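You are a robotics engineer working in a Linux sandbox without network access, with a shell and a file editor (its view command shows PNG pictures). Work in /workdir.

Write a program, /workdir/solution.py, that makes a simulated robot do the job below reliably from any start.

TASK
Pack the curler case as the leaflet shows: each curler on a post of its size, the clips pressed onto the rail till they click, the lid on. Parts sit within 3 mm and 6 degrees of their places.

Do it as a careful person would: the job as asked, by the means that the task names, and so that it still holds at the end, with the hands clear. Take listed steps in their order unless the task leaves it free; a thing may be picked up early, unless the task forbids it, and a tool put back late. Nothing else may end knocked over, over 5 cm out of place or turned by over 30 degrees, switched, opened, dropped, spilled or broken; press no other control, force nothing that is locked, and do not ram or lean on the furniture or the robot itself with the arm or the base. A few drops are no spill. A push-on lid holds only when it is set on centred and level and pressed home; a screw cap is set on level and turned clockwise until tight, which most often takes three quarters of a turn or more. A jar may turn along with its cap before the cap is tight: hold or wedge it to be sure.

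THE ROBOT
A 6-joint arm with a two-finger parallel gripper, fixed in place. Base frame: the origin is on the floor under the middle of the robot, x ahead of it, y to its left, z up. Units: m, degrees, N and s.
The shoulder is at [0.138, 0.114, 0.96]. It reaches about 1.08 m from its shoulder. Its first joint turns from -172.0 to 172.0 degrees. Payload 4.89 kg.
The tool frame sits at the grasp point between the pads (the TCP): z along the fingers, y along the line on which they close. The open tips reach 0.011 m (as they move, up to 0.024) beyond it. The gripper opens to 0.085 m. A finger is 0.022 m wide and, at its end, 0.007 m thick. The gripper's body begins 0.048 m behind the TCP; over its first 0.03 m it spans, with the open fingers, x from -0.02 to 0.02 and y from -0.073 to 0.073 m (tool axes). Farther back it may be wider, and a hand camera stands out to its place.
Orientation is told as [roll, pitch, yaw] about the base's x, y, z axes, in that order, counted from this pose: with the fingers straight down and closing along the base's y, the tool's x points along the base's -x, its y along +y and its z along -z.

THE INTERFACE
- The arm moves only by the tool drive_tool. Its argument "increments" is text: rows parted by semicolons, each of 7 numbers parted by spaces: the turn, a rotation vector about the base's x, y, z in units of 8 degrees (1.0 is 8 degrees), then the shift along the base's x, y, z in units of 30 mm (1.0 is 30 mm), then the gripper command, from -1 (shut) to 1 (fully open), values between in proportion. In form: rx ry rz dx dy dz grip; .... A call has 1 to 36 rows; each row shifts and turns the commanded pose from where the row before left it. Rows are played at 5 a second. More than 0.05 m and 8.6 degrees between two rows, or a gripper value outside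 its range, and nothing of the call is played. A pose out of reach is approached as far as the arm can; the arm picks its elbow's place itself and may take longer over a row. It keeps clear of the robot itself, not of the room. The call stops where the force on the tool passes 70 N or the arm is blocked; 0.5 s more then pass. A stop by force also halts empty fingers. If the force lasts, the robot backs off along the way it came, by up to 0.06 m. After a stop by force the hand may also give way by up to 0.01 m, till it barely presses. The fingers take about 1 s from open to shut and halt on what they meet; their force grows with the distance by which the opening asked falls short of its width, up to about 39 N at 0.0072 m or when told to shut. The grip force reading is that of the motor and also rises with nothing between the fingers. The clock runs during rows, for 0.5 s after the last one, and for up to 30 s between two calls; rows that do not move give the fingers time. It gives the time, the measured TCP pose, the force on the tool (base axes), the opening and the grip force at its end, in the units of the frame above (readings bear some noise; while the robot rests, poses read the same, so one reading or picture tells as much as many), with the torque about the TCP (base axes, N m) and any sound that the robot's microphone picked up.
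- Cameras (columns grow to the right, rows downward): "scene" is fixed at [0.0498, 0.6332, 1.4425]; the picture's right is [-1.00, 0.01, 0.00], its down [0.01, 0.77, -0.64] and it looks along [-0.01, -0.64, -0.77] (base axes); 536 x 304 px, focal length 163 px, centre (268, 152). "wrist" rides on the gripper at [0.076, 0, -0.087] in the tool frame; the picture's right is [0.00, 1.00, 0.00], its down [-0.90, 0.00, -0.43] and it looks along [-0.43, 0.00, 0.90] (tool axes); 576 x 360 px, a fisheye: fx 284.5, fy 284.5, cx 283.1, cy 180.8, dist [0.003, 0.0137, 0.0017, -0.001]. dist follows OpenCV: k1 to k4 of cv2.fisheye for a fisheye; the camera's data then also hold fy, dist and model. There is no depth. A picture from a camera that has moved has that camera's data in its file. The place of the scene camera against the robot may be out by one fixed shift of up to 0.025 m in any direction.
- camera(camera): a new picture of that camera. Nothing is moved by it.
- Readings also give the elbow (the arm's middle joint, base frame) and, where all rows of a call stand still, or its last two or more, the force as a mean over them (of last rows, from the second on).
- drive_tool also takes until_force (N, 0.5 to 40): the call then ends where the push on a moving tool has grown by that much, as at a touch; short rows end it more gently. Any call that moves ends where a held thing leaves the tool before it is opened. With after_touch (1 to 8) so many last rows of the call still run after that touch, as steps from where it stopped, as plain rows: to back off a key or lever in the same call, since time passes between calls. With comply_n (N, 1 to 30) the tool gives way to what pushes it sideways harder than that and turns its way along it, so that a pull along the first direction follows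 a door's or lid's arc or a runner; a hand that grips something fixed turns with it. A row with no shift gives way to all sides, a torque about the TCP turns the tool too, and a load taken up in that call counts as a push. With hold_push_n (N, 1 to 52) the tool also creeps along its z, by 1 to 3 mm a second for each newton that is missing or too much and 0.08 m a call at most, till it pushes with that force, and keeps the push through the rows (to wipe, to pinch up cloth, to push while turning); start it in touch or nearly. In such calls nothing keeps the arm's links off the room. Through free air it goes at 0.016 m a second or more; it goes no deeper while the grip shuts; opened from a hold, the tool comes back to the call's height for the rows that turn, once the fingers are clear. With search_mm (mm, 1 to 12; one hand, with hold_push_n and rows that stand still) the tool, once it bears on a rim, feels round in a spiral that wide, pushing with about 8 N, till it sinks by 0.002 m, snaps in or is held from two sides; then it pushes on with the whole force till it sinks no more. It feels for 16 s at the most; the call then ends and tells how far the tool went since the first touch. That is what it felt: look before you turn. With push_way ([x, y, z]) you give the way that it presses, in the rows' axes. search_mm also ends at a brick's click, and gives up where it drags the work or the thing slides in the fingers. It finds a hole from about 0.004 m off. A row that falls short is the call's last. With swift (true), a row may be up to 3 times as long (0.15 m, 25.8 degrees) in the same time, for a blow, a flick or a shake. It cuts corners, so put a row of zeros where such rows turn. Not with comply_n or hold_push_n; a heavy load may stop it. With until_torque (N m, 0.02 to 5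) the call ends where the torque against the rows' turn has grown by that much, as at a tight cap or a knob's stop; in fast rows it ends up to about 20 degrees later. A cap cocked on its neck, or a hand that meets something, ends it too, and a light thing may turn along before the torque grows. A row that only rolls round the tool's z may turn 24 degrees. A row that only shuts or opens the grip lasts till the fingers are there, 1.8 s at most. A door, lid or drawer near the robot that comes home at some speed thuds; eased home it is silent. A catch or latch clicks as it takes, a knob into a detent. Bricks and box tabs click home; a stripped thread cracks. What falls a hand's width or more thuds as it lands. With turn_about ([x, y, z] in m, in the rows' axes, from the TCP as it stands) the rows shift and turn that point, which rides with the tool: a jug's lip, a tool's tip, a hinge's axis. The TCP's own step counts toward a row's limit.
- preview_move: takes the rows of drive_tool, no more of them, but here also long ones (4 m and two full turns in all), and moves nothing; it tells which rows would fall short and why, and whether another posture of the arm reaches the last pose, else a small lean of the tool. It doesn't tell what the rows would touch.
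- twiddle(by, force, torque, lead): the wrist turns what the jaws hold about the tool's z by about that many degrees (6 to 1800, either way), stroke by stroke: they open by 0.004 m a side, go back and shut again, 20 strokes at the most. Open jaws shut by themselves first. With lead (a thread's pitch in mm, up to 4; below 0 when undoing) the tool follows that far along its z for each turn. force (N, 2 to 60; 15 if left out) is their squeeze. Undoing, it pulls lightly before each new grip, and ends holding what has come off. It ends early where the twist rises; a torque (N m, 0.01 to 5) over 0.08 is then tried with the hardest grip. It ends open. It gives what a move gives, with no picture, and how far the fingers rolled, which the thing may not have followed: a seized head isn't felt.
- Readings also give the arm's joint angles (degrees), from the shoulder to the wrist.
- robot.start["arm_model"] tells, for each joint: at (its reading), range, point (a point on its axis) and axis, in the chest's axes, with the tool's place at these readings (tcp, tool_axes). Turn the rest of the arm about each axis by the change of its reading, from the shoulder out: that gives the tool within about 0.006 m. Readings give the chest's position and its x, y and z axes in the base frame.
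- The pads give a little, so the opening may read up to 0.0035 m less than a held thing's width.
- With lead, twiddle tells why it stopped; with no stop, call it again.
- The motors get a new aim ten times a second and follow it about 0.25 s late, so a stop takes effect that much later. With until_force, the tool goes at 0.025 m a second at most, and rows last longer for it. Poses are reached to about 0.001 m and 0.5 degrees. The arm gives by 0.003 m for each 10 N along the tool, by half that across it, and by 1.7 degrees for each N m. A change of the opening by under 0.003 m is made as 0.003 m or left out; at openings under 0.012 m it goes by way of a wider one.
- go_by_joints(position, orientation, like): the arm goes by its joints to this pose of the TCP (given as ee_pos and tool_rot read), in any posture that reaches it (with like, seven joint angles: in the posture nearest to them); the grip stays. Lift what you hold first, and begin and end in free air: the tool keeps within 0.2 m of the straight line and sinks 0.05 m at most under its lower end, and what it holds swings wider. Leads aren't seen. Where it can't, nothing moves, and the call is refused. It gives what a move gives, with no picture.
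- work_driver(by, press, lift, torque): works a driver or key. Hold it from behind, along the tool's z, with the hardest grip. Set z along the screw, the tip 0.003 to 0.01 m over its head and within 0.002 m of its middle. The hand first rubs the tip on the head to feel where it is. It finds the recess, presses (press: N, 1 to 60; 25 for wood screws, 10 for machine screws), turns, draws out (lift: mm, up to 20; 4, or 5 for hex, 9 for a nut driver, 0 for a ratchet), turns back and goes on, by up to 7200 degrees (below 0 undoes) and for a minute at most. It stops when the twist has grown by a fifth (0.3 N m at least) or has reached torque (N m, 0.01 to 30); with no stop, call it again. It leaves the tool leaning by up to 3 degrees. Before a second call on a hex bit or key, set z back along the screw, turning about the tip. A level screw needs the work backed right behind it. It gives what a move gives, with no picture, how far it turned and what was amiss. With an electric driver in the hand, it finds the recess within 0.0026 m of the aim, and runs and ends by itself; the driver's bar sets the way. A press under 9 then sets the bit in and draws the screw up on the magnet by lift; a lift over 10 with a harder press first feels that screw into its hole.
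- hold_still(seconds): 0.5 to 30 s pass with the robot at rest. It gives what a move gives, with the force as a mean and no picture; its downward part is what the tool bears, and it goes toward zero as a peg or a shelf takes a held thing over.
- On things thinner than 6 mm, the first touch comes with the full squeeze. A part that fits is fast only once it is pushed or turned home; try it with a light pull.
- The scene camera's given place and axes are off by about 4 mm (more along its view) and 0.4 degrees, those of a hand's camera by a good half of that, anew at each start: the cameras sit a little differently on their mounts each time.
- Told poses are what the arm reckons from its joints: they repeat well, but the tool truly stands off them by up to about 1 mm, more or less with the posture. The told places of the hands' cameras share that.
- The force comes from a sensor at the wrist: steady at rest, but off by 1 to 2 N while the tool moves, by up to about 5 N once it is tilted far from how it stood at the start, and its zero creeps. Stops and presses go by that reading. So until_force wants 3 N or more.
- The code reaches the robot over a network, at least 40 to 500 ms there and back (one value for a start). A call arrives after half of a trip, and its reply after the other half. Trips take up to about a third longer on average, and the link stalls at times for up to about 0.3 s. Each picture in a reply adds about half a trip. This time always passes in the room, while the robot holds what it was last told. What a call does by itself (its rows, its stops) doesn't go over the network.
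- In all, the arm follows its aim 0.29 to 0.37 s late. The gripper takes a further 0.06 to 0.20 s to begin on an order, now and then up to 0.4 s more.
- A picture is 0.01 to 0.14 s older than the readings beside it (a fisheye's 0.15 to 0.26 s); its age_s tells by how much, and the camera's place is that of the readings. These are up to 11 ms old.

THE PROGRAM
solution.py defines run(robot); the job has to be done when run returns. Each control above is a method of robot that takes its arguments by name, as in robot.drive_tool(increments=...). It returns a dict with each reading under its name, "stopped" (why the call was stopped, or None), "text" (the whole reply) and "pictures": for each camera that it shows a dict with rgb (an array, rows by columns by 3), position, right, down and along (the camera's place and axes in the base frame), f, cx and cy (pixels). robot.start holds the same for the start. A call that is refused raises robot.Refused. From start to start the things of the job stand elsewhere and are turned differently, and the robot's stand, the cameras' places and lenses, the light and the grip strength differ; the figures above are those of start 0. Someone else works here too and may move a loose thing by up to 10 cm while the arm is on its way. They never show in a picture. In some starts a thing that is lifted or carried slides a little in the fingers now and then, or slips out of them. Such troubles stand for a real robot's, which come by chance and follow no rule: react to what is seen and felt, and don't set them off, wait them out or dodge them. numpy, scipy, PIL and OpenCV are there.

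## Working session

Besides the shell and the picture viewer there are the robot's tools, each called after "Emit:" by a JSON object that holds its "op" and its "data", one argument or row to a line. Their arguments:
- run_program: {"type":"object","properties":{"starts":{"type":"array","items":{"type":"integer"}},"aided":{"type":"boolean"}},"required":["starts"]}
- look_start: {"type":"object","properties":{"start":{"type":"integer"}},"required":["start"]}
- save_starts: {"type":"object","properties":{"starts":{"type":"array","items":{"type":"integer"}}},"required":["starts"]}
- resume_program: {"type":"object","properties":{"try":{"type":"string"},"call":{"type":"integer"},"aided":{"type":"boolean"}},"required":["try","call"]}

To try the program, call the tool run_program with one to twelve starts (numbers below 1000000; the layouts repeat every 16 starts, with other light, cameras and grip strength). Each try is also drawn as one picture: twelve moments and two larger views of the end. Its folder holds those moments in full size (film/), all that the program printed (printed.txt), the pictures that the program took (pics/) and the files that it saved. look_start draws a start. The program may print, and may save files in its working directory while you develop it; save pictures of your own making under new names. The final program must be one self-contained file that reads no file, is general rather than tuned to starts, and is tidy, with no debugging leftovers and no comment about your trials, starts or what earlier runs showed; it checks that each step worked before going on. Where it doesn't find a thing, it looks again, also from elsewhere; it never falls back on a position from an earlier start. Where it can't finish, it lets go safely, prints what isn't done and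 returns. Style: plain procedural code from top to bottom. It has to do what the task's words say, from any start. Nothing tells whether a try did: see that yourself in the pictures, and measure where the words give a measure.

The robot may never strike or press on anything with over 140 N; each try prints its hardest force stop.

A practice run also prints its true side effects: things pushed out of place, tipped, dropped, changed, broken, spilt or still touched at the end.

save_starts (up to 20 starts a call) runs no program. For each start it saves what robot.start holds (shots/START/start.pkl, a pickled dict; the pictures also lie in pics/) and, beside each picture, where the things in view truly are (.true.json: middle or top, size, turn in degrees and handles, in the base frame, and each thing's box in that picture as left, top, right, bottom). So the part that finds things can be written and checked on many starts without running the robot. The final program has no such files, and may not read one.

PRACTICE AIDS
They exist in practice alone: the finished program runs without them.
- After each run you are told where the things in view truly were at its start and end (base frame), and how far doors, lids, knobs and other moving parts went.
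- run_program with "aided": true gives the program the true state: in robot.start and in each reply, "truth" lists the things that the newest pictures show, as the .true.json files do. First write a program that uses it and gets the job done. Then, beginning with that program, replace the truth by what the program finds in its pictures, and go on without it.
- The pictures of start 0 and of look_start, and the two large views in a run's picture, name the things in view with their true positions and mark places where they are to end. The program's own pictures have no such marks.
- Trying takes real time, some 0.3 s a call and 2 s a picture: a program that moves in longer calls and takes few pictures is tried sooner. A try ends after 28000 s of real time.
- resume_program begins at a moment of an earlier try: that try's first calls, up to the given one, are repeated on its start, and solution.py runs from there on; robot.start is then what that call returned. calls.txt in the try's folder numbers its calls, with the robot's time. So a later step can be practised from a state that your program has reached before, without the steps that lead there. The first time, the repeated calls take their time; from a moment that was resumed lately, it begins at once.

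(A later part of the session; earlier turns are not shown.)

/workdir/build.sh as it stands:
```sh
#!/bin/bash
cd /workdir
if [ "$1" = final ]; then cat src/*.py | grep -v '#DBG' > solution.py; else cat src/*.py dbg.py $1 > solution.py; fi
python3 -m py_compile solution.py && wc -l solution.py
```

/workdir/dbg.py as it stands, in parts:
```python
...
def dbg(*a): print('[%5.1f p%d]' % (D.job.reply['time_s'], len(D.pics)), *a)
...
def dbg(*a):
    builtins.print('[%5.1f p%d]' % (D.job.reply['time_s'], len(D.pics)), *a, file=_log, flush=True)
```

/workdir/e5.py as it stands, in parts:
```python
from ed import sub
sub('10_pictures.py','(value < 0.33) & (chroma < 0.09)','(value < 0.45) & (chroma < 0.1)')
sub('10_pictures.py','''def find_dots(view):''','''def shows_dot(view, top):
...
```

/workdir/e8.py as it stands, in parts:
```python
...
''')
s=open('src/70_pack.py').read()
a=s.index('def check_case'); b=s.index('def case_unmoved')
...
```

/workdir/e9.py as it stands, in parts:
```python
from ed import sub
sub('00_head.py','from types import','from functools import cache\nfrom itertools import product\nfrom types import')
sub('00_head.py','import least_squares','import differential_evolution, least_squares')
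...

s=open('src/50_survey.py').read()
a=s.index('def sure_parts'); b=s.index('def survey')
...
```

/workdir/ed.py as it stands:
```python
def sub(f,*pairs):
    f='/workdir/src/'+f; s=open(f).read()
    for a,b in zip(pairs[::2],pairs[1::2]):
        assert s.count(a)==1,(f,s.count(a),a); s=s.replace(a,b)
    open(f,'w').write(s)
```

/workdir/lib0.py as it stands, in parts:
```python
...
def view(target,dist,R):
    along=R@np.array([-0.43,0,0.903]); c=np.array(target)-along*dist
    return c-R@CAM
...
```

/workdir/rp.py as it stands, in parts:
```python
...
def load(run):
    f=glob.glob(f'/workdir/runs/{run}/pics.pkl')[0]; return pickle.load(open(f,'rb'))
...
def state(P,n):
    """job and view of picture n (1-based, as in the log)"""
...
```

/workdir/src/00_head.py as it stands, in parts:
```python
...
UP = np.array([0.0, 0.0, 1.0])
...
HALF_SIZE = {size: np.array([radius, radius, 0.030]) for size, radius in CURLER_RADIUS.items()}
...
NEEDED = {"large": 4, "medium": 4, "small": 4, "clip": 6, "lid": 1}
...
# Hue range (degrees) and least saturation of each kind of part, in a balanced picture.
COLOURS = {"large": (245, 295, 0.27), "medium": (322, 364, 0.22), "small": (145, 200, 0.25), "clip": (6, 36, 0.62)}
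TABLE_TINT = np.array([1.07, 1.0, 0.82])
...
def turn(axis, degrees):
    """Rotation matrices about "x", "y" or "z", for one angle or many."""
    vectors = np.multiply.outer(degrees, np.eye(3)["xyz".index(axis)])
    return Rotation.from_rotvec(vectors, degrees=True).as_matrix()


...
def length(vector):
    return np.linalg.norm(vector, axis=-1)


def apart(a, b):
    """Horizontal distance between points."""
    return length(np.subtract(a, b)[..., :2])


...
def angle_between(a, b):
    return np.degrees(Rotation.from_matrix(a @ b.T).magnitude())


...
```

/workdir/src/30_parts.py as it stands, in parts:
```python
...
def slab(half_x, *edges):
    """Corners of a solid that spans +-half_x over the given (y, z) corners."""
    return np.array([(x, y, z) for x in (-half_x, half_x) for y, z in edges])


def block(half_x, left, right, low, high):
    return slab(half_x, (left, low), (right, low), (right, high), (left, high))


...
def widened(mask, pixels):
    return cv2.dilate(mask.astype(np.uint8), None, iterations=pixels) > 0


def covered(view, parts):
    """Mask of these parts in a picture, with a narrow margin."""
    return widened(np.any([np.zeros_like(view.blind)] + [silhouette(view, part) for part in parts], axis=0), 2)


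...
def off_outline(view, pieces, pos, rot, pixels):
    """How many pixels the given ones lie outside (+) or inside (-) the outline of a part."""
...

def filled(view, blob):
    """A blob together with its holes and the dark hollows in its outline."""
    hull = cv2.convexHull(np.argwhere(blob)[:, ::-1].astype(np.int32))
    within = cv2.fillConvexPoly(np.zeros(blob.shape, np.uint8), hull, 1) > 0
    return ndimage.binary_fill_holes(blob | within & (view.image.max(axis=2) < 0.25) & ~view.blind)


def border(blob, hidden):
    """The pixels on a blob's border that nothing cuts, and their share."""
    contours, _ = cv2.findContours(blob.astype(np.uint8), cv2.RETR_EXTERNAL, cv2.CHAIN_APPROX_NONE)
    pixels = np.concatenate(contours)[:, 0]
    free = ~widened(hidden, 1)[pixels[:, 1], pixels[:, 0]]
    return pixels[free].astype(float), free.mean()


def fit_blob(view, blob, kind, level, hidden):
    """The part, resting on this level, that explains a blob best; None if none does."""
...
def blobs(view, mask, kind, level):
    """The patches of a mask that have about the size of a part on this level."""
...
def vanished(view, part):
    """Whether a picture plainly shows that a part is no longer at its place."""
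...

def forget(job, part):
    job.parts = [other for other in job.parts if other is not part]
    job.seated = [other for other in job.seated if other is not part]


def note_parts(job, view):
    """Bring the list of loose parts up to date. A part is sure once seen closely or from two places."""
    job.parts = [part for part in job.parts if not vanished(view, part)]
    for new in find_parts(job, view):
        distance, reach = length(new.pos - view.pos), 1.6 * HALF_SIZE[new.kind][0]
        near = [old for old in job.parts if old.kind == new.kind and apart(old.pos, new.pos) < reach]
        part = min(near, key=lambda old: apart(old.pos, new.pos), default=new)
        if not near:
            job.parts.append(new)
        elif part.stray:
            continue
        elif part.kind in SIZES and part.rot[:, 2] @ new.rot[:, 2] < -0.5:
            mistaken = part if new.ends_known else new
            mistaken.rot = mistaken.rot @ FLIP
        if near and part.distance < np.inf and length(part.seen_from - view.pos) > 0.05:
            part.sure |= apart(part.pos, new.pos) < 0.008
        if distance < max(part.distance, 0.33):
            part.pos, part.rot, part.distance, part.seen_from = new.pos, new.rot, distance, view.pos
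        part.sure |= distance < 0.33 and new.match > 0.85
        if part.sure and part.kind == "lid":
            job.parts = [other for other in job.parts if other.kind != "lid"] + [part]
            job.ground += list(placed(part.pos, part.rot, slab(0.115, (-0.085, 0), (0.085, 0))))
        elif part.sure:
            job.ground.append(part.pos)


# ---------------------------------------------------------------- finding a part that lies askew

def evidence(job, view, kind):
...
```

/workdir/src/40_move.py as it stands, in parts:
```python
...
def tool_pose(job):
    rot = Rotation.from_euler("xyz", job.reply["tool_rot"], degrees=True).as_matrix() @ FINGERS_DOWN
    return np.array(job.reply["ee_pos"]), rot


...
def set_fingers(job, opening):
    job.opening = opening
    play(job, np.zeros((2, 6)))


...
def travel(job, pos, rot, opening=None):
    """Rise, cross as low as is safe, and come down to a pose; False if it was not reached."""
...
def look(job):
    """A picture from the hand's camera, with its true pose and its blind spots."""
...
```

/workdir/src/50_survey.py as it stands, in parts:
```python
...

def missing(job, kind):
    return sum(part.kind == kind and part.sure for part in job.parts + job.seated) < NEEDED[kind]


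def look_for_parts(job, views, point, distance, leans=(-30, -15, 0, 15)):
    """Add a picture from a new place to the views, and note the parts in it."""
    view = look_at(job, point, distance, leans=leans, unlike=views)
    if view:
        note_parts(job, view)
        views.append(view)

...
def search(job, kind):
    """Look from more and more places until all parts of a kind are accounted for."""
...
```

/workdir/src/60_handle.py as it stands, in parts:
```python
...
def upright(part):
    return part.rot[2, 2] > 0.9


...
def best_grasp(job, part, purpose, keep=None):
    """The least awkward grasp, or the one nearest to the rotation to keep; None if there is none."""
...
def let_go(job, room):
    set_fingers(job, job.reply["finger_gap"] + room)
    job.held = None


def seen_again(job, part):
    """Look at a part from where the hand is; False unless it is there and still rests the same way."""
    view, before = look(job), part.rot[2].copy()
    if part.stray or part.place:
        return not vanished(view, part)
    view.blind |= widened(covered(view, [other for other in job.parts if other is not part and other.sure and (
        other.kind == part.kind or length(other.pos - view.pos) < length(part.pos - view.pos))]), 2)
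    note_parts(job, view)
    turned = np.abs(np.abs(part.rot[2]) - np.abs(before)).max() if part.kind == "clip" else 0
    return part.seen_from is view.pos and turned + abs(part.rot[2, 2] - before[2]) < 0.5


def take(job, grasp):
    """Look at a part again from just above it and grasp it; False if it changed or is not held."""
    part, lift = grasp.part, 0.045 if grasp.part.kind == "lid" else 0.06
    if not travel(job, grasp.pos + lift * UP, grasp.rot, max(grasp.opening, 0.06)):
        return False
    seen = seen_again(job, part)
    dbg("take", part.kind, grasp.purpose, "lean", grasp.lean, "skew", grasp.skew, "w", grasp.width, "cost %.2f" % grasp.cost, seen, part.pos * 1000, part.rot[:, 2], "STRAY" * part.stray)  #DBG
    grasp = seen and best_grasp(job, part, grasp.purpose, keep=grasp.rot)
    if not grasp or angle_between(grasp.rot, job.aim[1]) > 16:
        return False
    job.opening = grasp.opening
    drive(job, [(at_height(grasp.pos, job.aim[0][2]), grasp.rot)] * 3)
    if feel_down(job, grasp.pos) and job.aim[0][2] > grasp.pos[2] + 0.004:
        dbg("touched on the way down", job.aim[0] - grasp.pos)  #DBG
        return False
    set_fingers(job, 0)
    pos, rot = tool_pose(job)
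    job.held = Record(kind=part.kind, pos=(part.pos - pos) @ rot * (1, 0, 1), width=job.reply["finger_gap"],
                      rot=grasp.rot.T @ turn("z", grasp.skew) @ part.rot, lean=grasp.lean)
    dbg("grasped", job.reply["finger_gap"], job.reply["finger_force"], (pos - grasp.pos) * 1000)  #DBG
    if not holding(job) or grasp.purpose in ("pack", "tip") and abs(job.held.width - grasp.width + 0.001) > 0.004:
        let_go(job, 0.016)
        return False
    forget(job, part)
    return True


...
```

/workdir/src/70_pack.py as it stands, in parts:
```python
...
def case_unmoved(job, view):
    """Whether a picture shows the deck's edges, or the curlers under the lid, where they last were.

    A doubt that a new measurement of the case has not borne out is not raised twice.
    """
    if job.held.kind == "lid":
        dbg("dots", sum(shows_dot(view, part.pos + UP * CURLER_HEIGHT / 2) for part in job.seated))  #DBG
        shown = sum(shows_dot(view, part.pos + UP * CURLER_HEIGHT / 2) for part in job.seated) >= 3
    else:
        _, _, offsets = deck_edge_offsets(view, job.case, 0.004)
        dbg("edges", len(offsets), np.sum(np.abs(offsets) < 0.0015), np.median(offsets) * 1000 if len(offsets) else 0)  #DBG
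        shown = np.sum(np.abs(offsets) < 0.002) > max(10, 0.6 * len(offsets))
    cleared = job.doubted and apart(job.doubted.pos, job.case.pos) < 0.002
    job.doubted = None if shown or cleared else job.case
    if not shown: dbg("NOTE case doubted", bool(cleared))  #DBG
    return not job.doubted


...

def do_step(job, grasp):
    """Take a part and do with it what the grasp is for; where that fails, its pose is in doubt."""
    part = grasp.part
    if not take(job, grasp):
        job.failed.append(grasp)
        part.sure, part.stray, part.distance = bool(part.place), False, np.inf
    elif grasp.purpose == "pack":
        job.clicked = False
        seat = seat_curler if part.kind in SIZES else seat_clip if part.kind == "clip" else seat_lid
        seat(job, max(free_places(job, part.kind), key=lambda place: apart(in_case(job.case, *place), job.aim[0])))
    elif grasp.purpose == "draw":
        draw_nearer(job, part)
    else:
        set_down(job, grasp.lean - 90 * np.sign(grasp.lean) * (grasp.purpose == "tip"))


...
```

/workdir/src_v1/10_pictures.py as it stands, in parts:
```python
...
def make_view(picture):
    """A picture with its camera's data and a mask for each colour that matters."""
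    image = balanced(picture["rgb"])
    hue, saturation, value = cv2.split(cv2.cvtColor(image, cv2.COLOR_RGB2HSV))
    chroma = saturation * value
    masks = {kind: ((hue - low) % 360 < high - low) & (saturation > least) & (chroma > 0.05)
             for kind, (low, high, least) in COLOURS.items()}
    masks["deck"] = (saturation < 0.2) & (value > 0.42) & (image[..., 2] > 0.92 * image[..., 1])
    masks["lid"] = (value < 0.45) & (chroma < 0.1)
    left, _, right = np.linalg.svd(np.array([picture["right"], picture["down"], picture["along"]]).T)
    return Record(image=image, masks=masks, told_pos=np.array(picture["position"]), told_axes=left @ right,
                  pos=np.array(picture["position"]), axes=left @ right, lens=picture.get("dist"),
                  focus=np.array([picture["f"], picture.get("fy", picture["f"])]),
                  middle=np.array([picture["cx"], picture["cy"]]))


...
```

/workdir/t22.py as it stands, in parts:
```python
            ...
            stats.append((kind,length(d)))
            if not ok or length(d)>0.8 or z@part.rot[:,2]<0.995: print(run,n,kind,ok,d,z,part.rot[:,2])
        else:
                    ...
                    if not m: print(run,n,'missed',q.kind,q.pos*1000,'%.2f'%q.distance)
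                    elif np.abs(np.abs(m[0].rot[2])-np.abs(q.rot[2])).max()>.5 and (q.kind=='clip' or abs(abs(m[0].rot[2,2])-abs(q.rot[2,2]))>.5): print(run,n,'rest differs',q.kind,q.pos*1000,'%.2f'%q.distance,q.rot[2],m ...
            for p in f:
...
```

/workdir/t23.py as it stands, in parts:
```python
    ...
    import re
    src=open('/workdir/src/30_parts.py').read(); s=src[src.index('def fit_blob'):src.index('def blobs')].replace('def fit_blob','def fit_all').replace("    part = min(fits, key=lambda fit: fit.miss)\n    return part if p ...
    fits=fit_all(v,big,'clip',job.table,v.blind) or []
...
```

View /workdir/v/a.png

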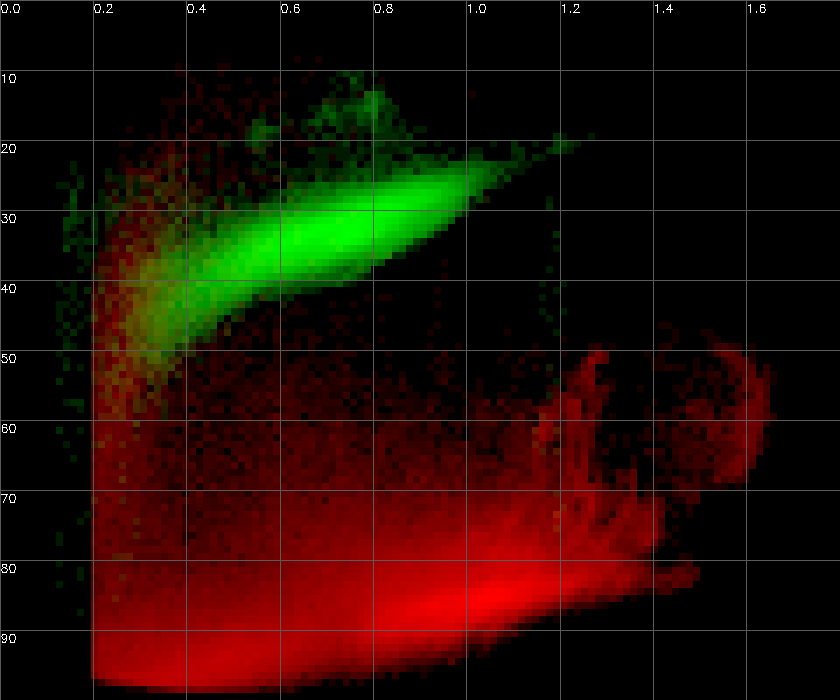

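```bash
cd /workdir && python3 - <<'EOF'
from ed import sub
sub('00_head.py','"clip": (6, 36, 0.62)}','"clip": (6, 36, 0.4)}')
sub('10_pictures.py','''    masks["deck"] =''','''    masks["clip"] &= saturation + 0.27 * value > 0.76
    masks["table"] = (hue > 27) & (hue < 90) & (value > 0.25)
    masks["deck"] =''')
sub('30_parts.py','''def filled(view, blob):
    """A blob together with its holes and the dark hollows in its outline."""''','''def filled(view, blob):
    """A blob together with its holes and those hollows in its outline that do not show the table."""''',
'within & (view.image.max(axis=2) < 0.25) & ~view.blind)','within & ~view.masks["table"] & ~view.blind)')
EOF
./build.sh && sed -i 's/if not ok or length(d)>0.8/if (not ok and z@part.rot[:,2]>-.5) or length(d)>1.0/; s/or z@part.rot\[:,2\]<0.995/or abs(z@part.rot[:,2])<0.995/; s/elif np.abs(np.abs(m\[0\]/elif q.distance<.34 and np.abs(np.abs(m[0]/' t22.py && (python3 t22.py 014_start1 014_start2 014_start4 014_start6 014_start7 014_start8 > v/r1.txt 2>&1 &  python3 t22.py 014_start9 014_start10 014_start12 014_start13 014_start14 014_start15 > v/r2.txt 2>&1; wait); cat v/r1.txt v/r2.txt | cut -c1-170 | head -150;  python3 t23.py 014_start2:82 014_start13:88 014_start1:82 014_start7:64 014_start2:49 014_start12:77 014_start1:72 014_start8:67 014_start1:60 014_start5:79 014_start15:79 > /dev/null 2>&1;  python3 t23.py 014_start2:82 014_start13:88 014_start1:82 014_start7:64 014_start2:49 014_start12:77 014_start1:72 014_start8:67 014_start1:60 014_start15:79 | grep -v "match 0.[0-6]"
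```

```text
1521 solution.py
014_start1 9 extra small [ 453.64 -860.15  752.43] 0.59 0.89
014_start1 10 extra small [ 347.29 -891.2   752.43] 0.71 0.82
014_start1 10 extra small [ 427.41 -875.51  752.43] 0.68 0.80
014_start1 73 extra clip [ 506.36 -320.56  757.43] 0.30 0.89
014_start1 79 clip False [ 0.13  0.01 -0.  ] [0. 0. 1.] [0. 0. 1.]
014_start1 takes 27 max 0.76 time 20
014_start2 56 clip True [-0.84 -0.66 -0.  ] [0. 0. 1.] [0. 0. 1.]
014_start2 takes 30 max 1.07 time 16
014_start4 9 extra clip [373.81 501.47 748.52] 0.38 0.90
014_start4 9 extra clip [347.23 554.85 748.52] 0.39 0.89
014_start4 55 extra small [363.79 213.4  753.52] 0.43 0.86
014_start4 63 extra small [363.16 213.13 753.52] 0.43 0.87
014_start4 67 extra small [363.24 213.33 753.52] 0.43 0.86
014_start4 79 extra small [363.49 212.71 753.52] 0.43 0.87
014_start4 83 extra small [363.02 212.98 753.52] 0.43 0.87
014_start4 87 extra small [363.46 212.74 753.52] 0.43 0.86
014_start4 91 extra small [363.78 212.97 753.52] 0.43 0.88
014_start4 103 extra small [362.91 213.53 753.52] 0.43 0.88
014_start4 144 extra small [363.66 212.97 753.52] 0.43 0.86
014_start4 148 extra small [363.4  213.18 753.52] 0.43 0.87
014_start4 takes 37 max 0.17 time 32
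014_start6 9 extra small [460.38  85.69 753.53] 0.58 0.89
014_start6 10 extra small [860.14 299.97 753.53] 0.74 0.81
014_start6 takes 28 max 0.50 time 16
014_start7 9 extra small [847.01 402.56 754.09] 0.56 0.82
014_start7 16 missed small [801.5  422.61 770.59] 0.36
014_start7 47 small False [0. 0. 0.] [0. 0. 1.] [0. 0. 1.]
014_start7 59 clip True [1.22 0.63 5.5 ] [-0.86 -0.51  0.  ] [0. 0. 1.]
014_start7 takes 29 max 5.67 time 18
014_start8 8 extra small [508.36  85.13 753.85] 0.54 0.80
014_start8 8 extra small [595.01 157.76 753.85] 0.56 0.84
014_start8 9 extra small [502.81  79.81 753.85] 0.58 0.82
014_start8 9 extra lid [684.05 774.04 829.35] 0.55 0.78
014_start8 12 extra small [ 695.42 -114.12  753.85] 0.70 0.82
014_start8 13 extra small [ 681.48 -119.25  753.85] 0.61 0.85
014_start8 51 clip False [-0.01  0.01  0.  ] [-0.01  1.    0.  ] [-0.02  1.    0.  ]
014_start8 62 clip True [-1.41 -0.62  0.  ] [0. 0. 1.] [0. 0. 1.]
014_start8 68 rest differs clip [411.63 353.85 753.35] 0.30 [-1.  0.  0.] [0. 0. 1.]
014_start8 85 clip True [-1.19  0.04  0.  ] [0. 0. 1.] [0. 0. 1.]
014_start8 takes 29 max 1.54 time 20
014_start9 79 clip False [ 0.12  0.05 -0.  ] [ 0.32 -0.95  0.  ] [ 0.3  -0.95  0.  ]
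014_start9 takes 16 max 0.43 time 47
014_start10 9 extra small [717.03 182.39 754.29] 0.59 0.84
014_start10 takes 29 max 0.94 time 12
014_start12 9 extra small [697.62 165.41 752.8 ] 0.63 0.83
014_start12 takes 28 max 0.70 time 18
014_start13 18 extra small [600.35  76.3  753.57] 0.44 0.89
014_start13 21 extra small [600.23  76.65 753.57] 0.44 0.88
014_start13 24 extra small [600.51  76.4  753.57] 0.44 0.89
014_start13 27 extra small [600.43  76.41 753.57] 0.44 0.89
014_start13 30 extra small [721.77  19.02 753.57] 0.50 0.87
014_start13 33 extra small [722.06  17.93 753.57] 0.51 0.87
014_start13 42 extra small [600.22  76.89 753.57] 0.44 0.88
014_start13 42 extra small [721.92  19.66 753.57] 0.50 0.88
014_start13 45 extra small [721.47  19.53 753.57] 0.50 0.88
014_start13 48 extra small [721.73  19.71 753.57] 0.50 0.87
014_start13 81 clip True [-0.28 -1.05  0.  ] [0. 0. 1.] [0. 0. 1.]
014_start13 takes 32 max 1.09 time 14
014_start14 45 extra small [742.33 337.89 754.01] 0.37 0.79
014_start14 51 extra lid [827.27 282.   829.51] 0.41 0.79
014_start14 takes 42 max 0.46 time 38
014_start15 9 extra small [881.06 -95.55 753.61] 0.67 0.91
014_start15 13 extra small [ 692.68 -291.95  753.61] 0.60 0.91
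014_start15 13 extra small [882.35 -98.07 753.61] 0.63 0.89
014_start15 79 clip True [-1.04  0.61  0.  ] [0. 0. 1.] [0. 0. 1.]
014_start15 takes 27 max 1.21 time 20
014_start2:82 pieces [2295] table sat 0.31
    [0. 1. 0.] match 0.98 miss 0.06
    [0. 1. 0.] match 0.90 miss 0.40
014_start13:88 pieces [1098] table sat 0.25
    [0. 0. 1.] match 0.89 miss 0.26
    [-1.  0.  0.] match 0.75 miss 0.46
    [-1.  0.  0.] match 0.73 miss 0.48
    [ 0.  0. -1.] match 0.84 miss 0.40
014_start1:82 pieces [527] table sat 0.26
    [0. 0. 1.] match 0.89 miss 0.23
    [-1.  0.  0.] match 0.75 miss 0.45
    [-1.  0.  0.] match 0.74 miss 0.44
    [ 0.  0. -1.] match 0.86 miss 0.38
014_start7:64 pieces [2631   17] table sat 0.27
    [0. 0. 1.] match 0.72 miss 0.71
    [0. 1. 0.] match 0.96 miss 0.14
    [0. 1. 0.] match 0.88 miss 0.47
014_start2:49 pieces [1283] table sat 0.33
    [0. 0. 1.] match 0.92 miss 0.24
    [-1.  0.  0.] match 0.75 miss 0.48
    [-1.  0.  0.] match 0.78 miss 0.39
    [ 0.  0. -1.] match 0.83 miss 0.44
014_start12:77 pieces [2766] table sat 0.21
    [0. 0. 1.] match 0.79 miss 0.66
    [0. 1. 0.] match 0.89 miss 0.42
    [0. 1. 0.] match 0.95 miss 0.12
    [-1.  0.  0.] match 0.71 miss 0.86
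014_start1:72 pieces [1245] table sat 0.30
    [0. 0. 1.] match 0.89 miss 0.26
    [-1.  0.  0.] match 0.71 miss 0.53
    [-1.  0.  0.] match 0.74 miss 0.46
    [ 0.  0. -1.] match 0.89 miss 0.33
014_start8:67 pieces [1304] table sat 0.35
    [0. 0. 1.] match 0.89 miss 0.30
    [-1.  0.  0.] match 0.74 miss 0.51
    [-1.  0.  0.] match 0.77 miss 0.41
    [ 0.  0. -1.] match 0.85 miss 0.42
014_start1:60 pieces [1278] table sat 0.31
    [0. 0. 1.] match 0.90 miss 0.29
    [-1.  0.  0.] match 0.76 miss 0.44
    [-1.  0.  0.] match 0.75 miss 0.49
    [ 0.  0. -1.] match 0.87 miss 0.35
014_start15:79 pieces [1238] table sat 0.33
    [0. 0. 1.] match 0.90 miss 0.25
    [-1.  0.  0.] match 0.73 miss 0.47
    [-1.  0.  0.] match 0.73 miss 0.46
    [ 0.  0. -1.] match 0.87 miss 0.33
```

View /workdir/v/a.png

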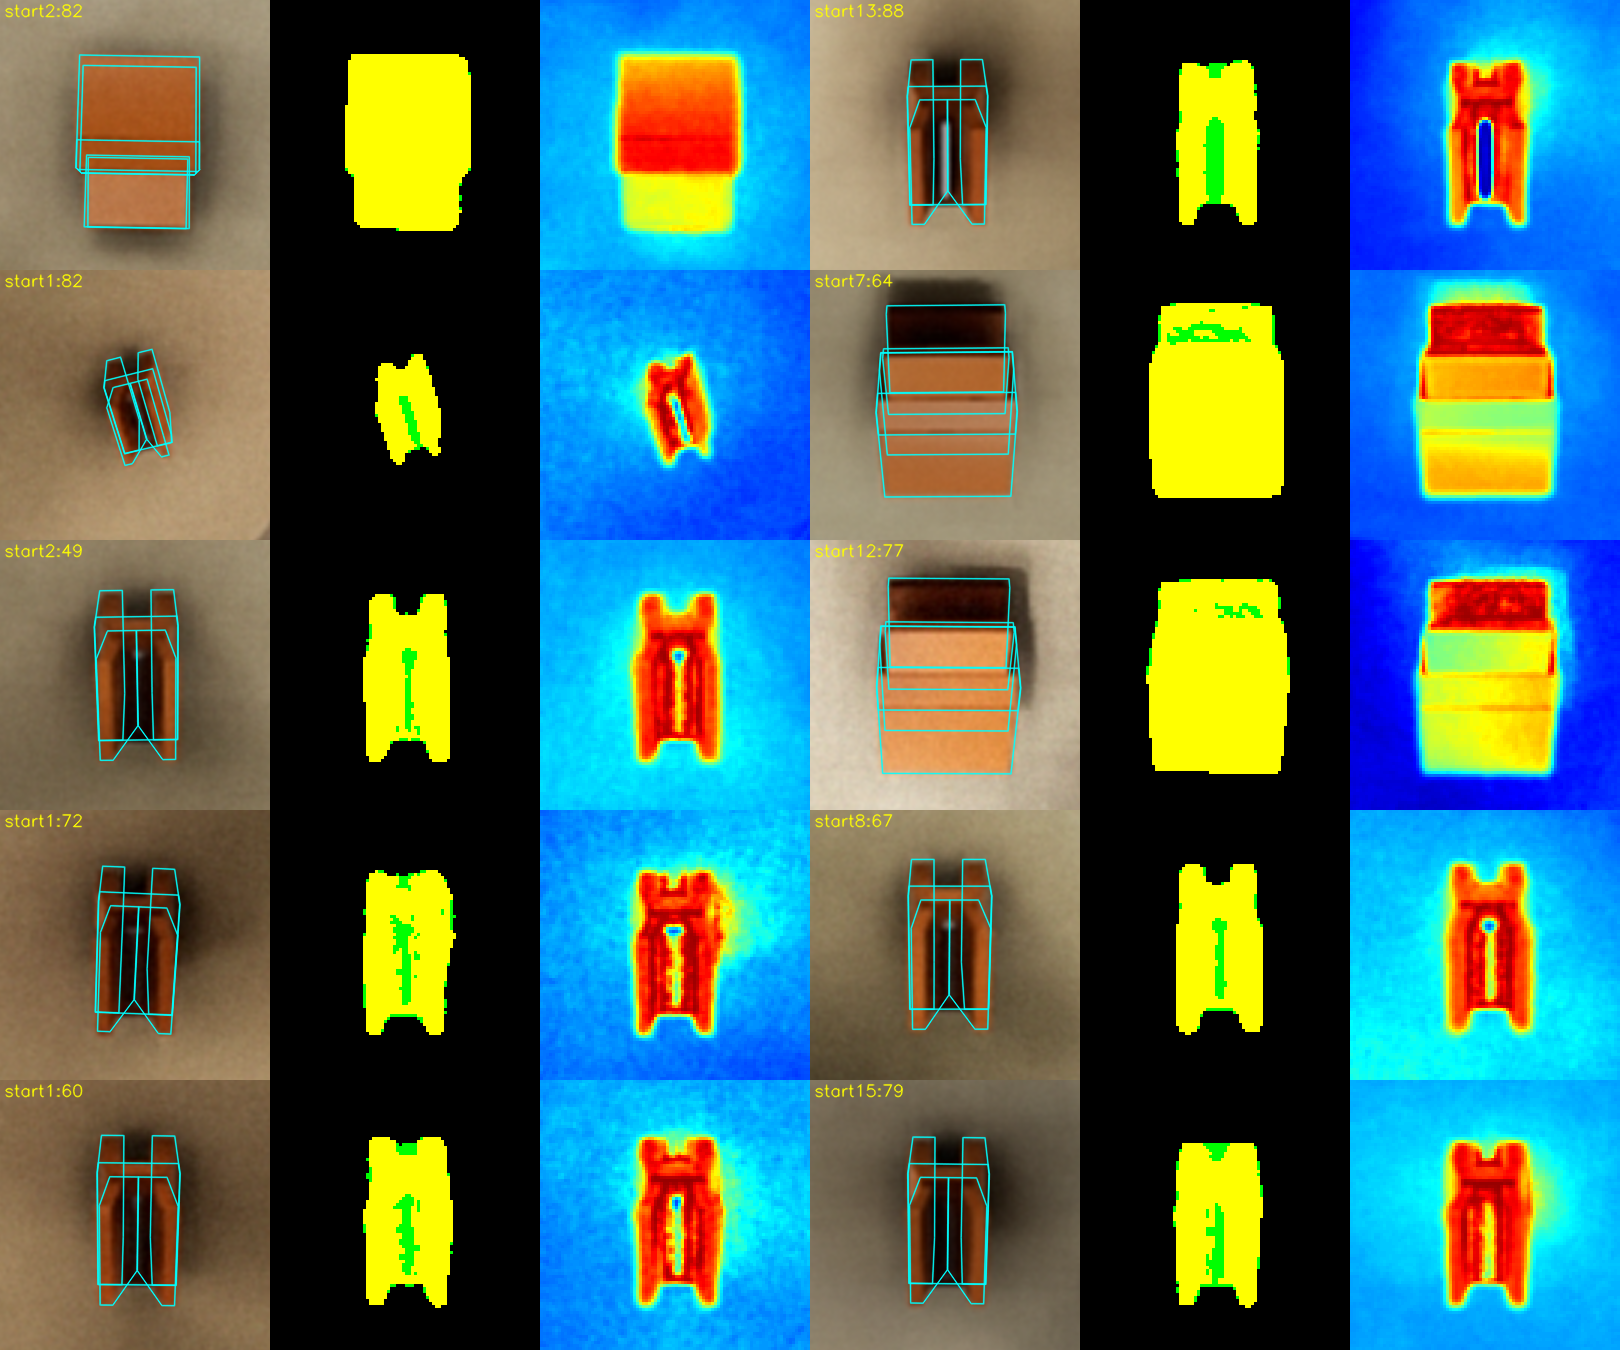

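```bash
cd /workdir && cat > t26.py <<'EOF'
exec(open('/workdir/rp.py').read().split("if __name__")[0])
import re
np.set_printoptions(linewidth=200, precision=2, suppress=True)
S=[]
for d in sorted(glob.glob('runs/014*')):
    run=d.split('/')[1]; P=load(run); log=open(f'runs/{run}/log.txt').read().splitlines()
    takes={int(re.search(r'p(\d+)\]',l).group(1)):l for l in log if '] take clip' in l and ' True ' in l}
    for n in list(takes)[:8]:
        job,v=state(P,n)
        pos=np.array([float(x) for x in re.search(r'True \[(.*?)\]',takes[n]).group(1).split()])/1000
        for b in blobs(v,v.masks['clip']&~v.blind,'clip',job.table):
            f=fit_blob(v,b,'clip',job.table,v.blind)
            if f and apart(f.pos,pos)<.004 and f.match>.86:
                px,_=border(filled(v,b),v.blind); w=Record(pos=v.pos,axes=v.axes,lens=v.lens,focus=v.focus,middle=v.middle)
                S.append((w,px,f))
print(len(S),sum(s[2].rot[2,2]>.9 for s in S))
x,y,z=HALF_SIZE['clip']
def sh(p):
    gb,ob,gt,top,wx,wb,wo,wi,vz,low,zb=p/1000
    jaws=[slab(x,(s*gb,-zb),(s*ob,-zb),(s*y,low),(s*y,top),(s*gt,top)) for s in(-1,1)]
    wings=[slab(wx,(0,vz),(s*wb,0.003),(s*wo,z),(s*wi,z)) for s in(-1,1)]
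    return jaws+wings+[block(x,-y,y,low,top)]
p=np.array([3.3,8.5,3.3,6,11,6,7.6,5,3,0,18.5])
V=[np.array([0,0,0,.3]) for s in S]
def miss(s,v,pieces): return np.append(off_outline(s[0],pieces,s[2].pos+(v[0],v[1],0),turn('z',v[2])@s[2].rot,s[1])+v[3],2*(v[3]-.3))
p0=p.copy()
for it in range(7):
    pc=sh(p); c=[]
    for i,s in enumerate(S):
        r=least_squares(lambda v:miss(s,v,pc),V[i],loss='cauchy',f_scale=.7,x_scale=(.001,.001,3,1),max_nfev=8); V[i]=r.x; c.append(r.cost/len(s[1]))
    up=np.array([s[2].rot[2,2]>.9 for s in S]); c=np.array(c)
    print(p,'cost up %.3f lying %.3f'%(c[up].mean(),c[~up].mean()),'bias',np.mean([v[3] for v in V]),flush=True)
    def allm(q):
        pc=sh(q); return np.concatenate([miss(s,v,pc) for s,v in zip(S,V)]+[(q-p0)*.7])
    p=least_squares(allm,p,loss='cauchy',f_scale=.7,diff_step=None,max_nfev=4).x
print('shift along sight', np.mean([ (v[:2]*1000)@((s[2].pos-s[0].pos)[:2]/apart(s[2].pos,s[0].pos)) for s,v in zip(S,V) if s[2].rot[2,2]>.9]))
EOF
time python3 t26.py
```

```text
76 29
[ 3.3  8.5  3.3  6.  11.   6.   7.6  5.   3.   0.  18.5] cost up 0.162 lying 0.074 bias 0.09686861340266817
[ 3.13  8.34  2.84  6.29 11.13  5.82  7.58  5.28 -4.94 -1.43 18.5 ] cost up 0.142 lying 0.071 bias 0.1020881188164932
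[  3.51   8.28   2.04   6.21  11.12   5.5    7.62   4.96 -17.68   0.46  18.49] cost up 0.131 lying 0.071 bias 0.10566183583569776
[  3.87   8.24   1.16   6.09  11.11   5.48   7.67   4.99 -18.17   4.41  18.46] cost up 0.126 lying 0.071 bias 0.08797038734467214
[  3.91   8.2    1.08   6.02  11.1    5.41   7.7    5.   -18.17   5.82  18.44] cost up 0.124 lying 0.071 bias 0.07132125768827081
[  3.91   8.2    1.08   6.02  11.1    5.41   7.7    5.   -18.17   5.82  18.44] cost up 0.124 lying 0.071 bias 0.07131777072524303
[  3.91   8.2    1.08   6.02  11.1    5.41   7.7    5.   -18.17   5.82  18.44] cost up 0.124 lying 0.071 bias 0.07131723625676457
shift along sight 0.36259821909943424
real	0m36.379s
user	0m37.695s
sys	0m0.158s
```

```bash
cd /workdir && python3 - <<'EOF'
from ed import sub
sub('30_parts.py','''            job.ground.append(part.pos)


# ---------------------------------------------------------------- finding a part that lies askew''','''            job.ground.append(part.pos)
    job.parts = [part for part in job.parts if part.sure or missing(job, part.kind)]


# ---------------------------------------------------------------- finding a part that lies askew''',
'''def forget(job, part):''','''def missing(job, kind):
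    return sum(part.kind == kind and part.sure for part in job.parts + job.seated) < NEEDED[kind]


def doubt(part):
    """A loose part has to be found anew before it is taken."""
    part.sure, part.stray, part.distance = bool(part.place), False, np.inf


def forget(job, part):''')
sub('50_survey.py','''def missing(job, kind):
    return sum(part.kind == kind and part.sure for part in job.parts + job.seated) < NEEDED[kind]


''','')
s=open('src/60_handle.py').read()
a=s.index('def seen_again'); b=s.index('    job.opening = grasp.opening\n')
s=s[:a]+'''def seen_again(job, part):
    """Look at a part from where the hand is; False if it is not there."""
    view = look(job)
    if part.stray or part.place:
        return not vanished(view, part)
    view.blind |= widened(covered(view, [other for other in job.parts if other is not part and other.sure and (
        other.kind == part.kind or length(other.pos - view.pos) < length(part.pos - view.pos))]), 2)
    note_parts(job, view)
    return part.seen_from is view.pos


def approach(job, grasp):
    """Look at a part from just above a planned grasp; gives the grasp for what is seen, or None if it is another."""
    part, lift = grasp.part, 0.045 if grasp.part.kind == "lid" else 0.06
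    seen = travel(job, grasp.pos + lift * UP, grasp.rot, max(grasp.opening, 0.06)) and seen_again(job, part)
    dbg("take", part.kind, grasp.purpose, "lean", grasp.lean, "skew", grasp.skew, "w", grasp.width, "cost %.2f" % grasp.cost, seen, part.pos * 1000, part.rot[:, 2], "STRAY" * part.stray)  #DBG
    if not seen:
        doubt(part)
    if not seen or grasp.purpose == ("tip" if upright(part) else "pack"):
        return None
    exact = best_grasp(job, part, grasp.purpose, keep=grasp.rot)
    return exact if exact and angle_between(exact.rot, grasp.rot) < 16 else None


def take(job, grasp):
    """Come down to a grasp and shut the fingers; False if the part is not held as planned."""
    part = grasp.part
'''+s[b:]
s=s.replace('''grasp.pos)  #DBG
        return False''','''grasp.pos)  #DBG
        doubt(part)
        return False''').replace('''        let_go(job, 0.016)
        return False''','''        let_go(job, 0.016)
        doubt(part)
        return False''')
open('src/60_handle.py','w').write(s)
sub('70_pack.py','''def do_step(job, grasp):
    """Take a part and do with it what the grasp is for; where that fails, its pose is in doubt."""
    part = grasp.part
    if not take(job, grasp):
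        job.failed.append(grasp)
        part.sure, part.stray, part.distance = bool(part.place), False, np.inf
''','''def do_step(job, planned):
    """Take a part and do with it what the grasp is for; a grasp that fails is shunned from then on."""
    part, grasp = planned.part, approach(job, planned)
    if not grasp or not take(job, grasp):
        dbg("NOTE not taken")  #DBG
        job.failed.append(planned)
''','for part in job.seated) >= 3','for part in job.seated) >= 2')
EOF
./build.sh; sed -n 36,46p runs/014_start4/log.txt | cut -c1-150;  grep -n "LOST" runs/014_start*/log.txt | cut -c1-120; python3 resume.py 014_start4 38
```

```text
1534 solution.py
[217.6 p29] case (array([531.402, 422.461, 740.016]), np.float64(-90.77097698363714))
[224.2 p30] take medium pack lean 0 skew 0 w 0.034 cost 1.49 True [485.031 223.836 770.016] [0. 0. 1.]
[230.9 p30] grasped 0.0328 31.9 [-0.431 -0.336  0.377]
[236.1 p31] edges 87 85 0.388102586684051
[241.9 p31] down medium True [ 0.357 -0.     2.101] [0.5, -0.4, 0.9] 0.0328
[247.5 p32] case (array([531.134, 422.509, 740.016]), np.float64(-90.76744781458848))
[255.7 p33] take medium pack lean -15 skew 0 w 0.034 cost 1.70 True [418.765   6.985 770.016] [0. 0. 1.]
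[262.4 p33] grasped 0.0332 32.1 [-0.091 -0.312 -0.229]
[267.9 p34] edges 24 23 0.19204470214505073
[273.8 p34] down medium True [0.92  0.389 0.   ] [-0.1, 0.0, 0.1] 0.0328
[279.8 p35] case (array([531.236, 422.663, 740.016]), np.float64(-90.76878660123631))
runs/014_start13/log.txt:45:[298.2 p28] LOST medium 0.0 [0.712 0.093 0.92 ]
runs/014_start14/log.txt:68:[476.9 p43] LOST small 0.0 [0.757 0.358 0.921]
runs/014_start4/log.txt:51:[299.6 p36] LOST medium 0.0 [0.552 0.201 0.887]
1553 solution.py
picture 38 is call ['182', '305.0', 's', 'camera'] -> resume at call 181
```

Emit:
{"op": "resume_program", "data": {
  "try": "014_start4",
  "call": 181
}}

```text
start 4: the program ran to its end; ended at 1104 s after 463 calls; force stops 0; side effects: none; picture: runs/015_start4/film.png
truly, at the start (base frame, m): curler case middle [0.532, 0.423, 0.781], turned -91.0 degrees; large curler middle [0.483, 0.083, 0.77], turned 176.0 degrees; large curler middle [0.732, 0.343, 0.77], turned 83.0 degrees; large curler middle [0.678, 0.001, 0.77], turned 112.0 degrees; large curler middle [0.724, 0.528, 0.77], turned -5.0 degrees; medium curler middle [0.419, 0.006, 0.77], turned -113.0 degrees; medium curler middle [0.717, 0.219, 0.77], turned -81.0 degrees; medium curler middle [0.485, 0.224, 0.77], turned -113.0 degrees; medium curler middle [0.59, -0.082, 0.77], turned -70.0 degrees; small curler middle [0.742, 0.143, 0.77], turned 102.0 degrees; small curler middle [0.381, 0.229, 0.77], turned 124.0 degrees; small curler middle [0.52, 0.15, 0.77], turned 55.0 degrees; small curler middle [0.63, 0.2, 0.77], turned -65.0 degrees; curler case lid middle [0.551, 0.759, 0.791], turned 92.0 degrees; curler clip middle [0.391, 0.955, 0.748], turned 30.0 degrees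; curler clip middle [0.403, 0.665, 0.748], turned 28.0 degrees
truly, at the end (base frame, m): curler case middle [0.531, 0.422, 0.781], turned -91.0 degrees; large curler middle [0.598, 0.517, 0.812], turned -154.0 degrees; large curler middle [0.597, 0.39, 0.812], turned 112.0 degrees; large curler middle [0.597, 0.453, 0.812], turned 173.0 degrees; large curler middle [0.596, 0.325, 0.812], turned -20.0 degrees; medium curler middle [0.543, 0.39, 0.812], turned -41.0 degrees; medium curler middle [0.544, 0.517, 0.812], turned -52.0 degrees; medium curler middle [0.544, 0.453, 0.812], turned -102.0 degrees; medium curler middle [0.542, 0.326, 0.812], turned 129.0 degrees; small curler middle [0.498, 0.455, 0.812], turned 132.0 degrees; small curler middle [0.496, 0.326, 0.812], turned 77.0 degrees; small curler middle [0.497, 0.39, 0.812], turned -91.0 degrees; small curler middle [0.498, 0.518, 0.812], turned -35.0 degrees; curler case lid middle [0.531, 0.422, 0.825], turned 89.0 degrees; curler clip middle [0.453, 0.403, 0.801], turned 89.0 degrees; curler clip middle [0.452, 0.363, 0.801], turned 89.0 degrees
The case is packed and its lid is on.
```

```bash
cd /workdir && python3 odd.py 015 20; head -22 runs/015_start4/log.txt | cut -c1-170; tail -14 runs/015_start4/log.txt | cut -c1-170
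```

```text
== 015_start4 The case is packed and its lid is on. [1103.2 p56] END calls 407 cpu 24
   [418.0 p10] STOP stopped in row 3: the held thing left the tool; the commanded pose is now the measured one [0.3804, 0.2293, 0.8478] [0.3, -0.3, -0.3]
   [418.0 p10] LOST small 0.0 [0.38 0.229 0.848] False
[308.2 p1] case (array([531.279, 422.793, 740.016]), np.float64(-90.80457428341622))
[308.2 p1] search medium [array([0.571, 0.194, 0.757])] None 11
[321.9 p3] take medium tip lean 45 skew 0 w 0.034 cost 4.36 True [570.551 195.932 757.016] [-0.482  0.876 -0.   ] 
[328.7 p3] grasped 0.0328 31.9 [ 0.072 -0.513 -0.075]
[328.7 p3] set down [0.531 0.178 0.   ] 60 -45 cost 2.09
[339.1 p3] down at [ 0.181 -0.075  0.377] [0.6, -0.7, 0.3]
[345.5 p4] take medium pack lean 0 skew 0 w 0.034 cost 1.32 True [531.521 177.493 770.016] [0. 0. 1.] 
[352.3 p4] grasped 0.0332 31.6 [0.679 0.607 0.177]
[357.6 p5] edges 105 105 0.5224014535154733
[363.5 p5] down medium True [ 0.323 -0.024  0.298] [0.2, -0.4, 0.9] 0.0332
[370.2 p6] case (array([531.822, 422.83 , 740.016]), np.float64(-90.81429468347123))
[377.0 p7] take small pack lean 0 skew 0 w 0.027 cost 1.13 True [631.481 201.297 770.016] [0. 0. 1.] 
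[383.6 p7] grasped 0.0264 31.4 [-0.281  0.303  0.269]
[390.0 p8] edges 80 78 -0.1230481930547354
[396.0 p8] down small True [ 0.265  0.296 -0.   ] [0.5, -0.4, 0.7] 0.0264
[402.8 p9] case (array([532.11 , 422.431, 740.016]), np.float64(-90.78201952938407))
[409.4 p10] take small pack lean 0 skew 0 w 0.027 cost 1.17 True [380.947 229.287 770.016] [0. 0. 1.] 
[416.4 p10] grasped 0.0264 31.8 [-0.447  0.013 -1.231]
[418.0 p10] STOP stopped in row 3: the held thing left the tool; the commanded pose is now the measured one [0.3804, 0.2293, 0.8478] [0.3, -0.3, -0.3]
[418.0 p10] LOST small 0.0 [0.38  0.229 0.848] False
[422.9 p12] case (array([531.811, 422.771, 740.016]), np.float64(-90.81480773645337))
[422.9 p12] search small [array([0.444, 0.208, 0.754])] None 11
[1044.1 p51] press [0.4526, 0.4032, 0.8253] [0.4, -2.7, 16.6] 0.0156 True
[1052.3 p52] case (array([530.195, 421.626, 740.016]), np.float64(-90.44924576487385))
[1057.3 p53] take lid pack lean -10 skew 0 w 0.018 cost 1.34 True [550.591 758.884 829.016] [0. 0. 1.] 
[1063.2 p53] grasped 0.018 32.0 [ 0.181 -0.263  0.481]
[1076.3 p54] dots 7
[1083.3 p54] down lid True [0.529 0.068 0.2  ] [1.0, -0.4, -1.8] 0.018
[1088.9 p55] lid seen [ 0.877 -0.244  0.   ] -0.1099213491713158 0.9304005252790545
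[1095.6 p55] press [0.5303, 0.4215, 0.8999] [-1.2, -1.1, 9.3] 0.0 False
[1096.8 p55] press [0.5303, 0.4215, 0.8999] [-2.9, -2.0, 18.3] 0.0 False
[1098.0 p55] press [0.5303, 0.4215, 0.8999] [-4.8, -3.3, 26.8] 0.0 False
[1099.2 p55] press [0.5303, 0.4215, 0.8999] [-6.4, -4.1, 35.4] 0.0 False
[1100.4 p55] press [0.5303, 0.4215, 0.8998] [-7.9, -5.0, 44.1] 0.0 False
[1101.4 p55] TIPS lid [ 0.205 -0.126  0.184] False
[1103.2 p56] END calls 407 cpu 24
```

```bash
cd /workdir && cat > x3.py <<'EOF'

# practice only: let go on purpose part of the way to the case
_drive, _bring, _seat_lid = drive, bring_over, seat_lid
X = Record(count={}, armed=None, rng=None)
PLAN = {("medium", 3): (0.7, 0.9), ("small", 3): (0.7, 0.95), ("clip", 2): (0.7, 0.9), ("clip", 5): (0.85, 1.0)}
def bring_over(job, place, height):
    X.rng = X.rng or np.random.default_rng(int(abs(job.case.pos[0]) * 1e7))
    k = job.held.kind; X.count[k] = X.count.get(k, 0) + 1
    X.armed = X.rng.uniform(*PLAN[k, X.count[k]]) if (k, X.count[k]) in PLAN else None
    r = _bring(job, place, height); X.armed = None
    return r
def drive(job, poses, step=0.045, **limits):
    if X.armed and len(poses) > 3 and apart(poses[0][0], poses[-1][0]) > 0.03:
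        far = [apart(p[0], poses[-1][0]) for p in poses]
        n = int(np.argmin(np.abs(np.array(far) - (1 - X.armed) * 0.3))) + 1; X.armed = None
        _drive(job, poses[:n] + [poses[n - 1]], step)
        dbg("NOTE DROP ON PURPOSE", job.held.kind, (job.aim[0] - job.case.pos) @ job.case.rot * 1000)
        set_fingers(job, job.reply["finger_gap"] + 0.015); set_fingers(job, 0)
        job.aim = tool_pose(job)
        return False
    return _drive(job, poses, step, **limits)
EOF
./build.sh x3.py
```

```text
1555 solution.py
```

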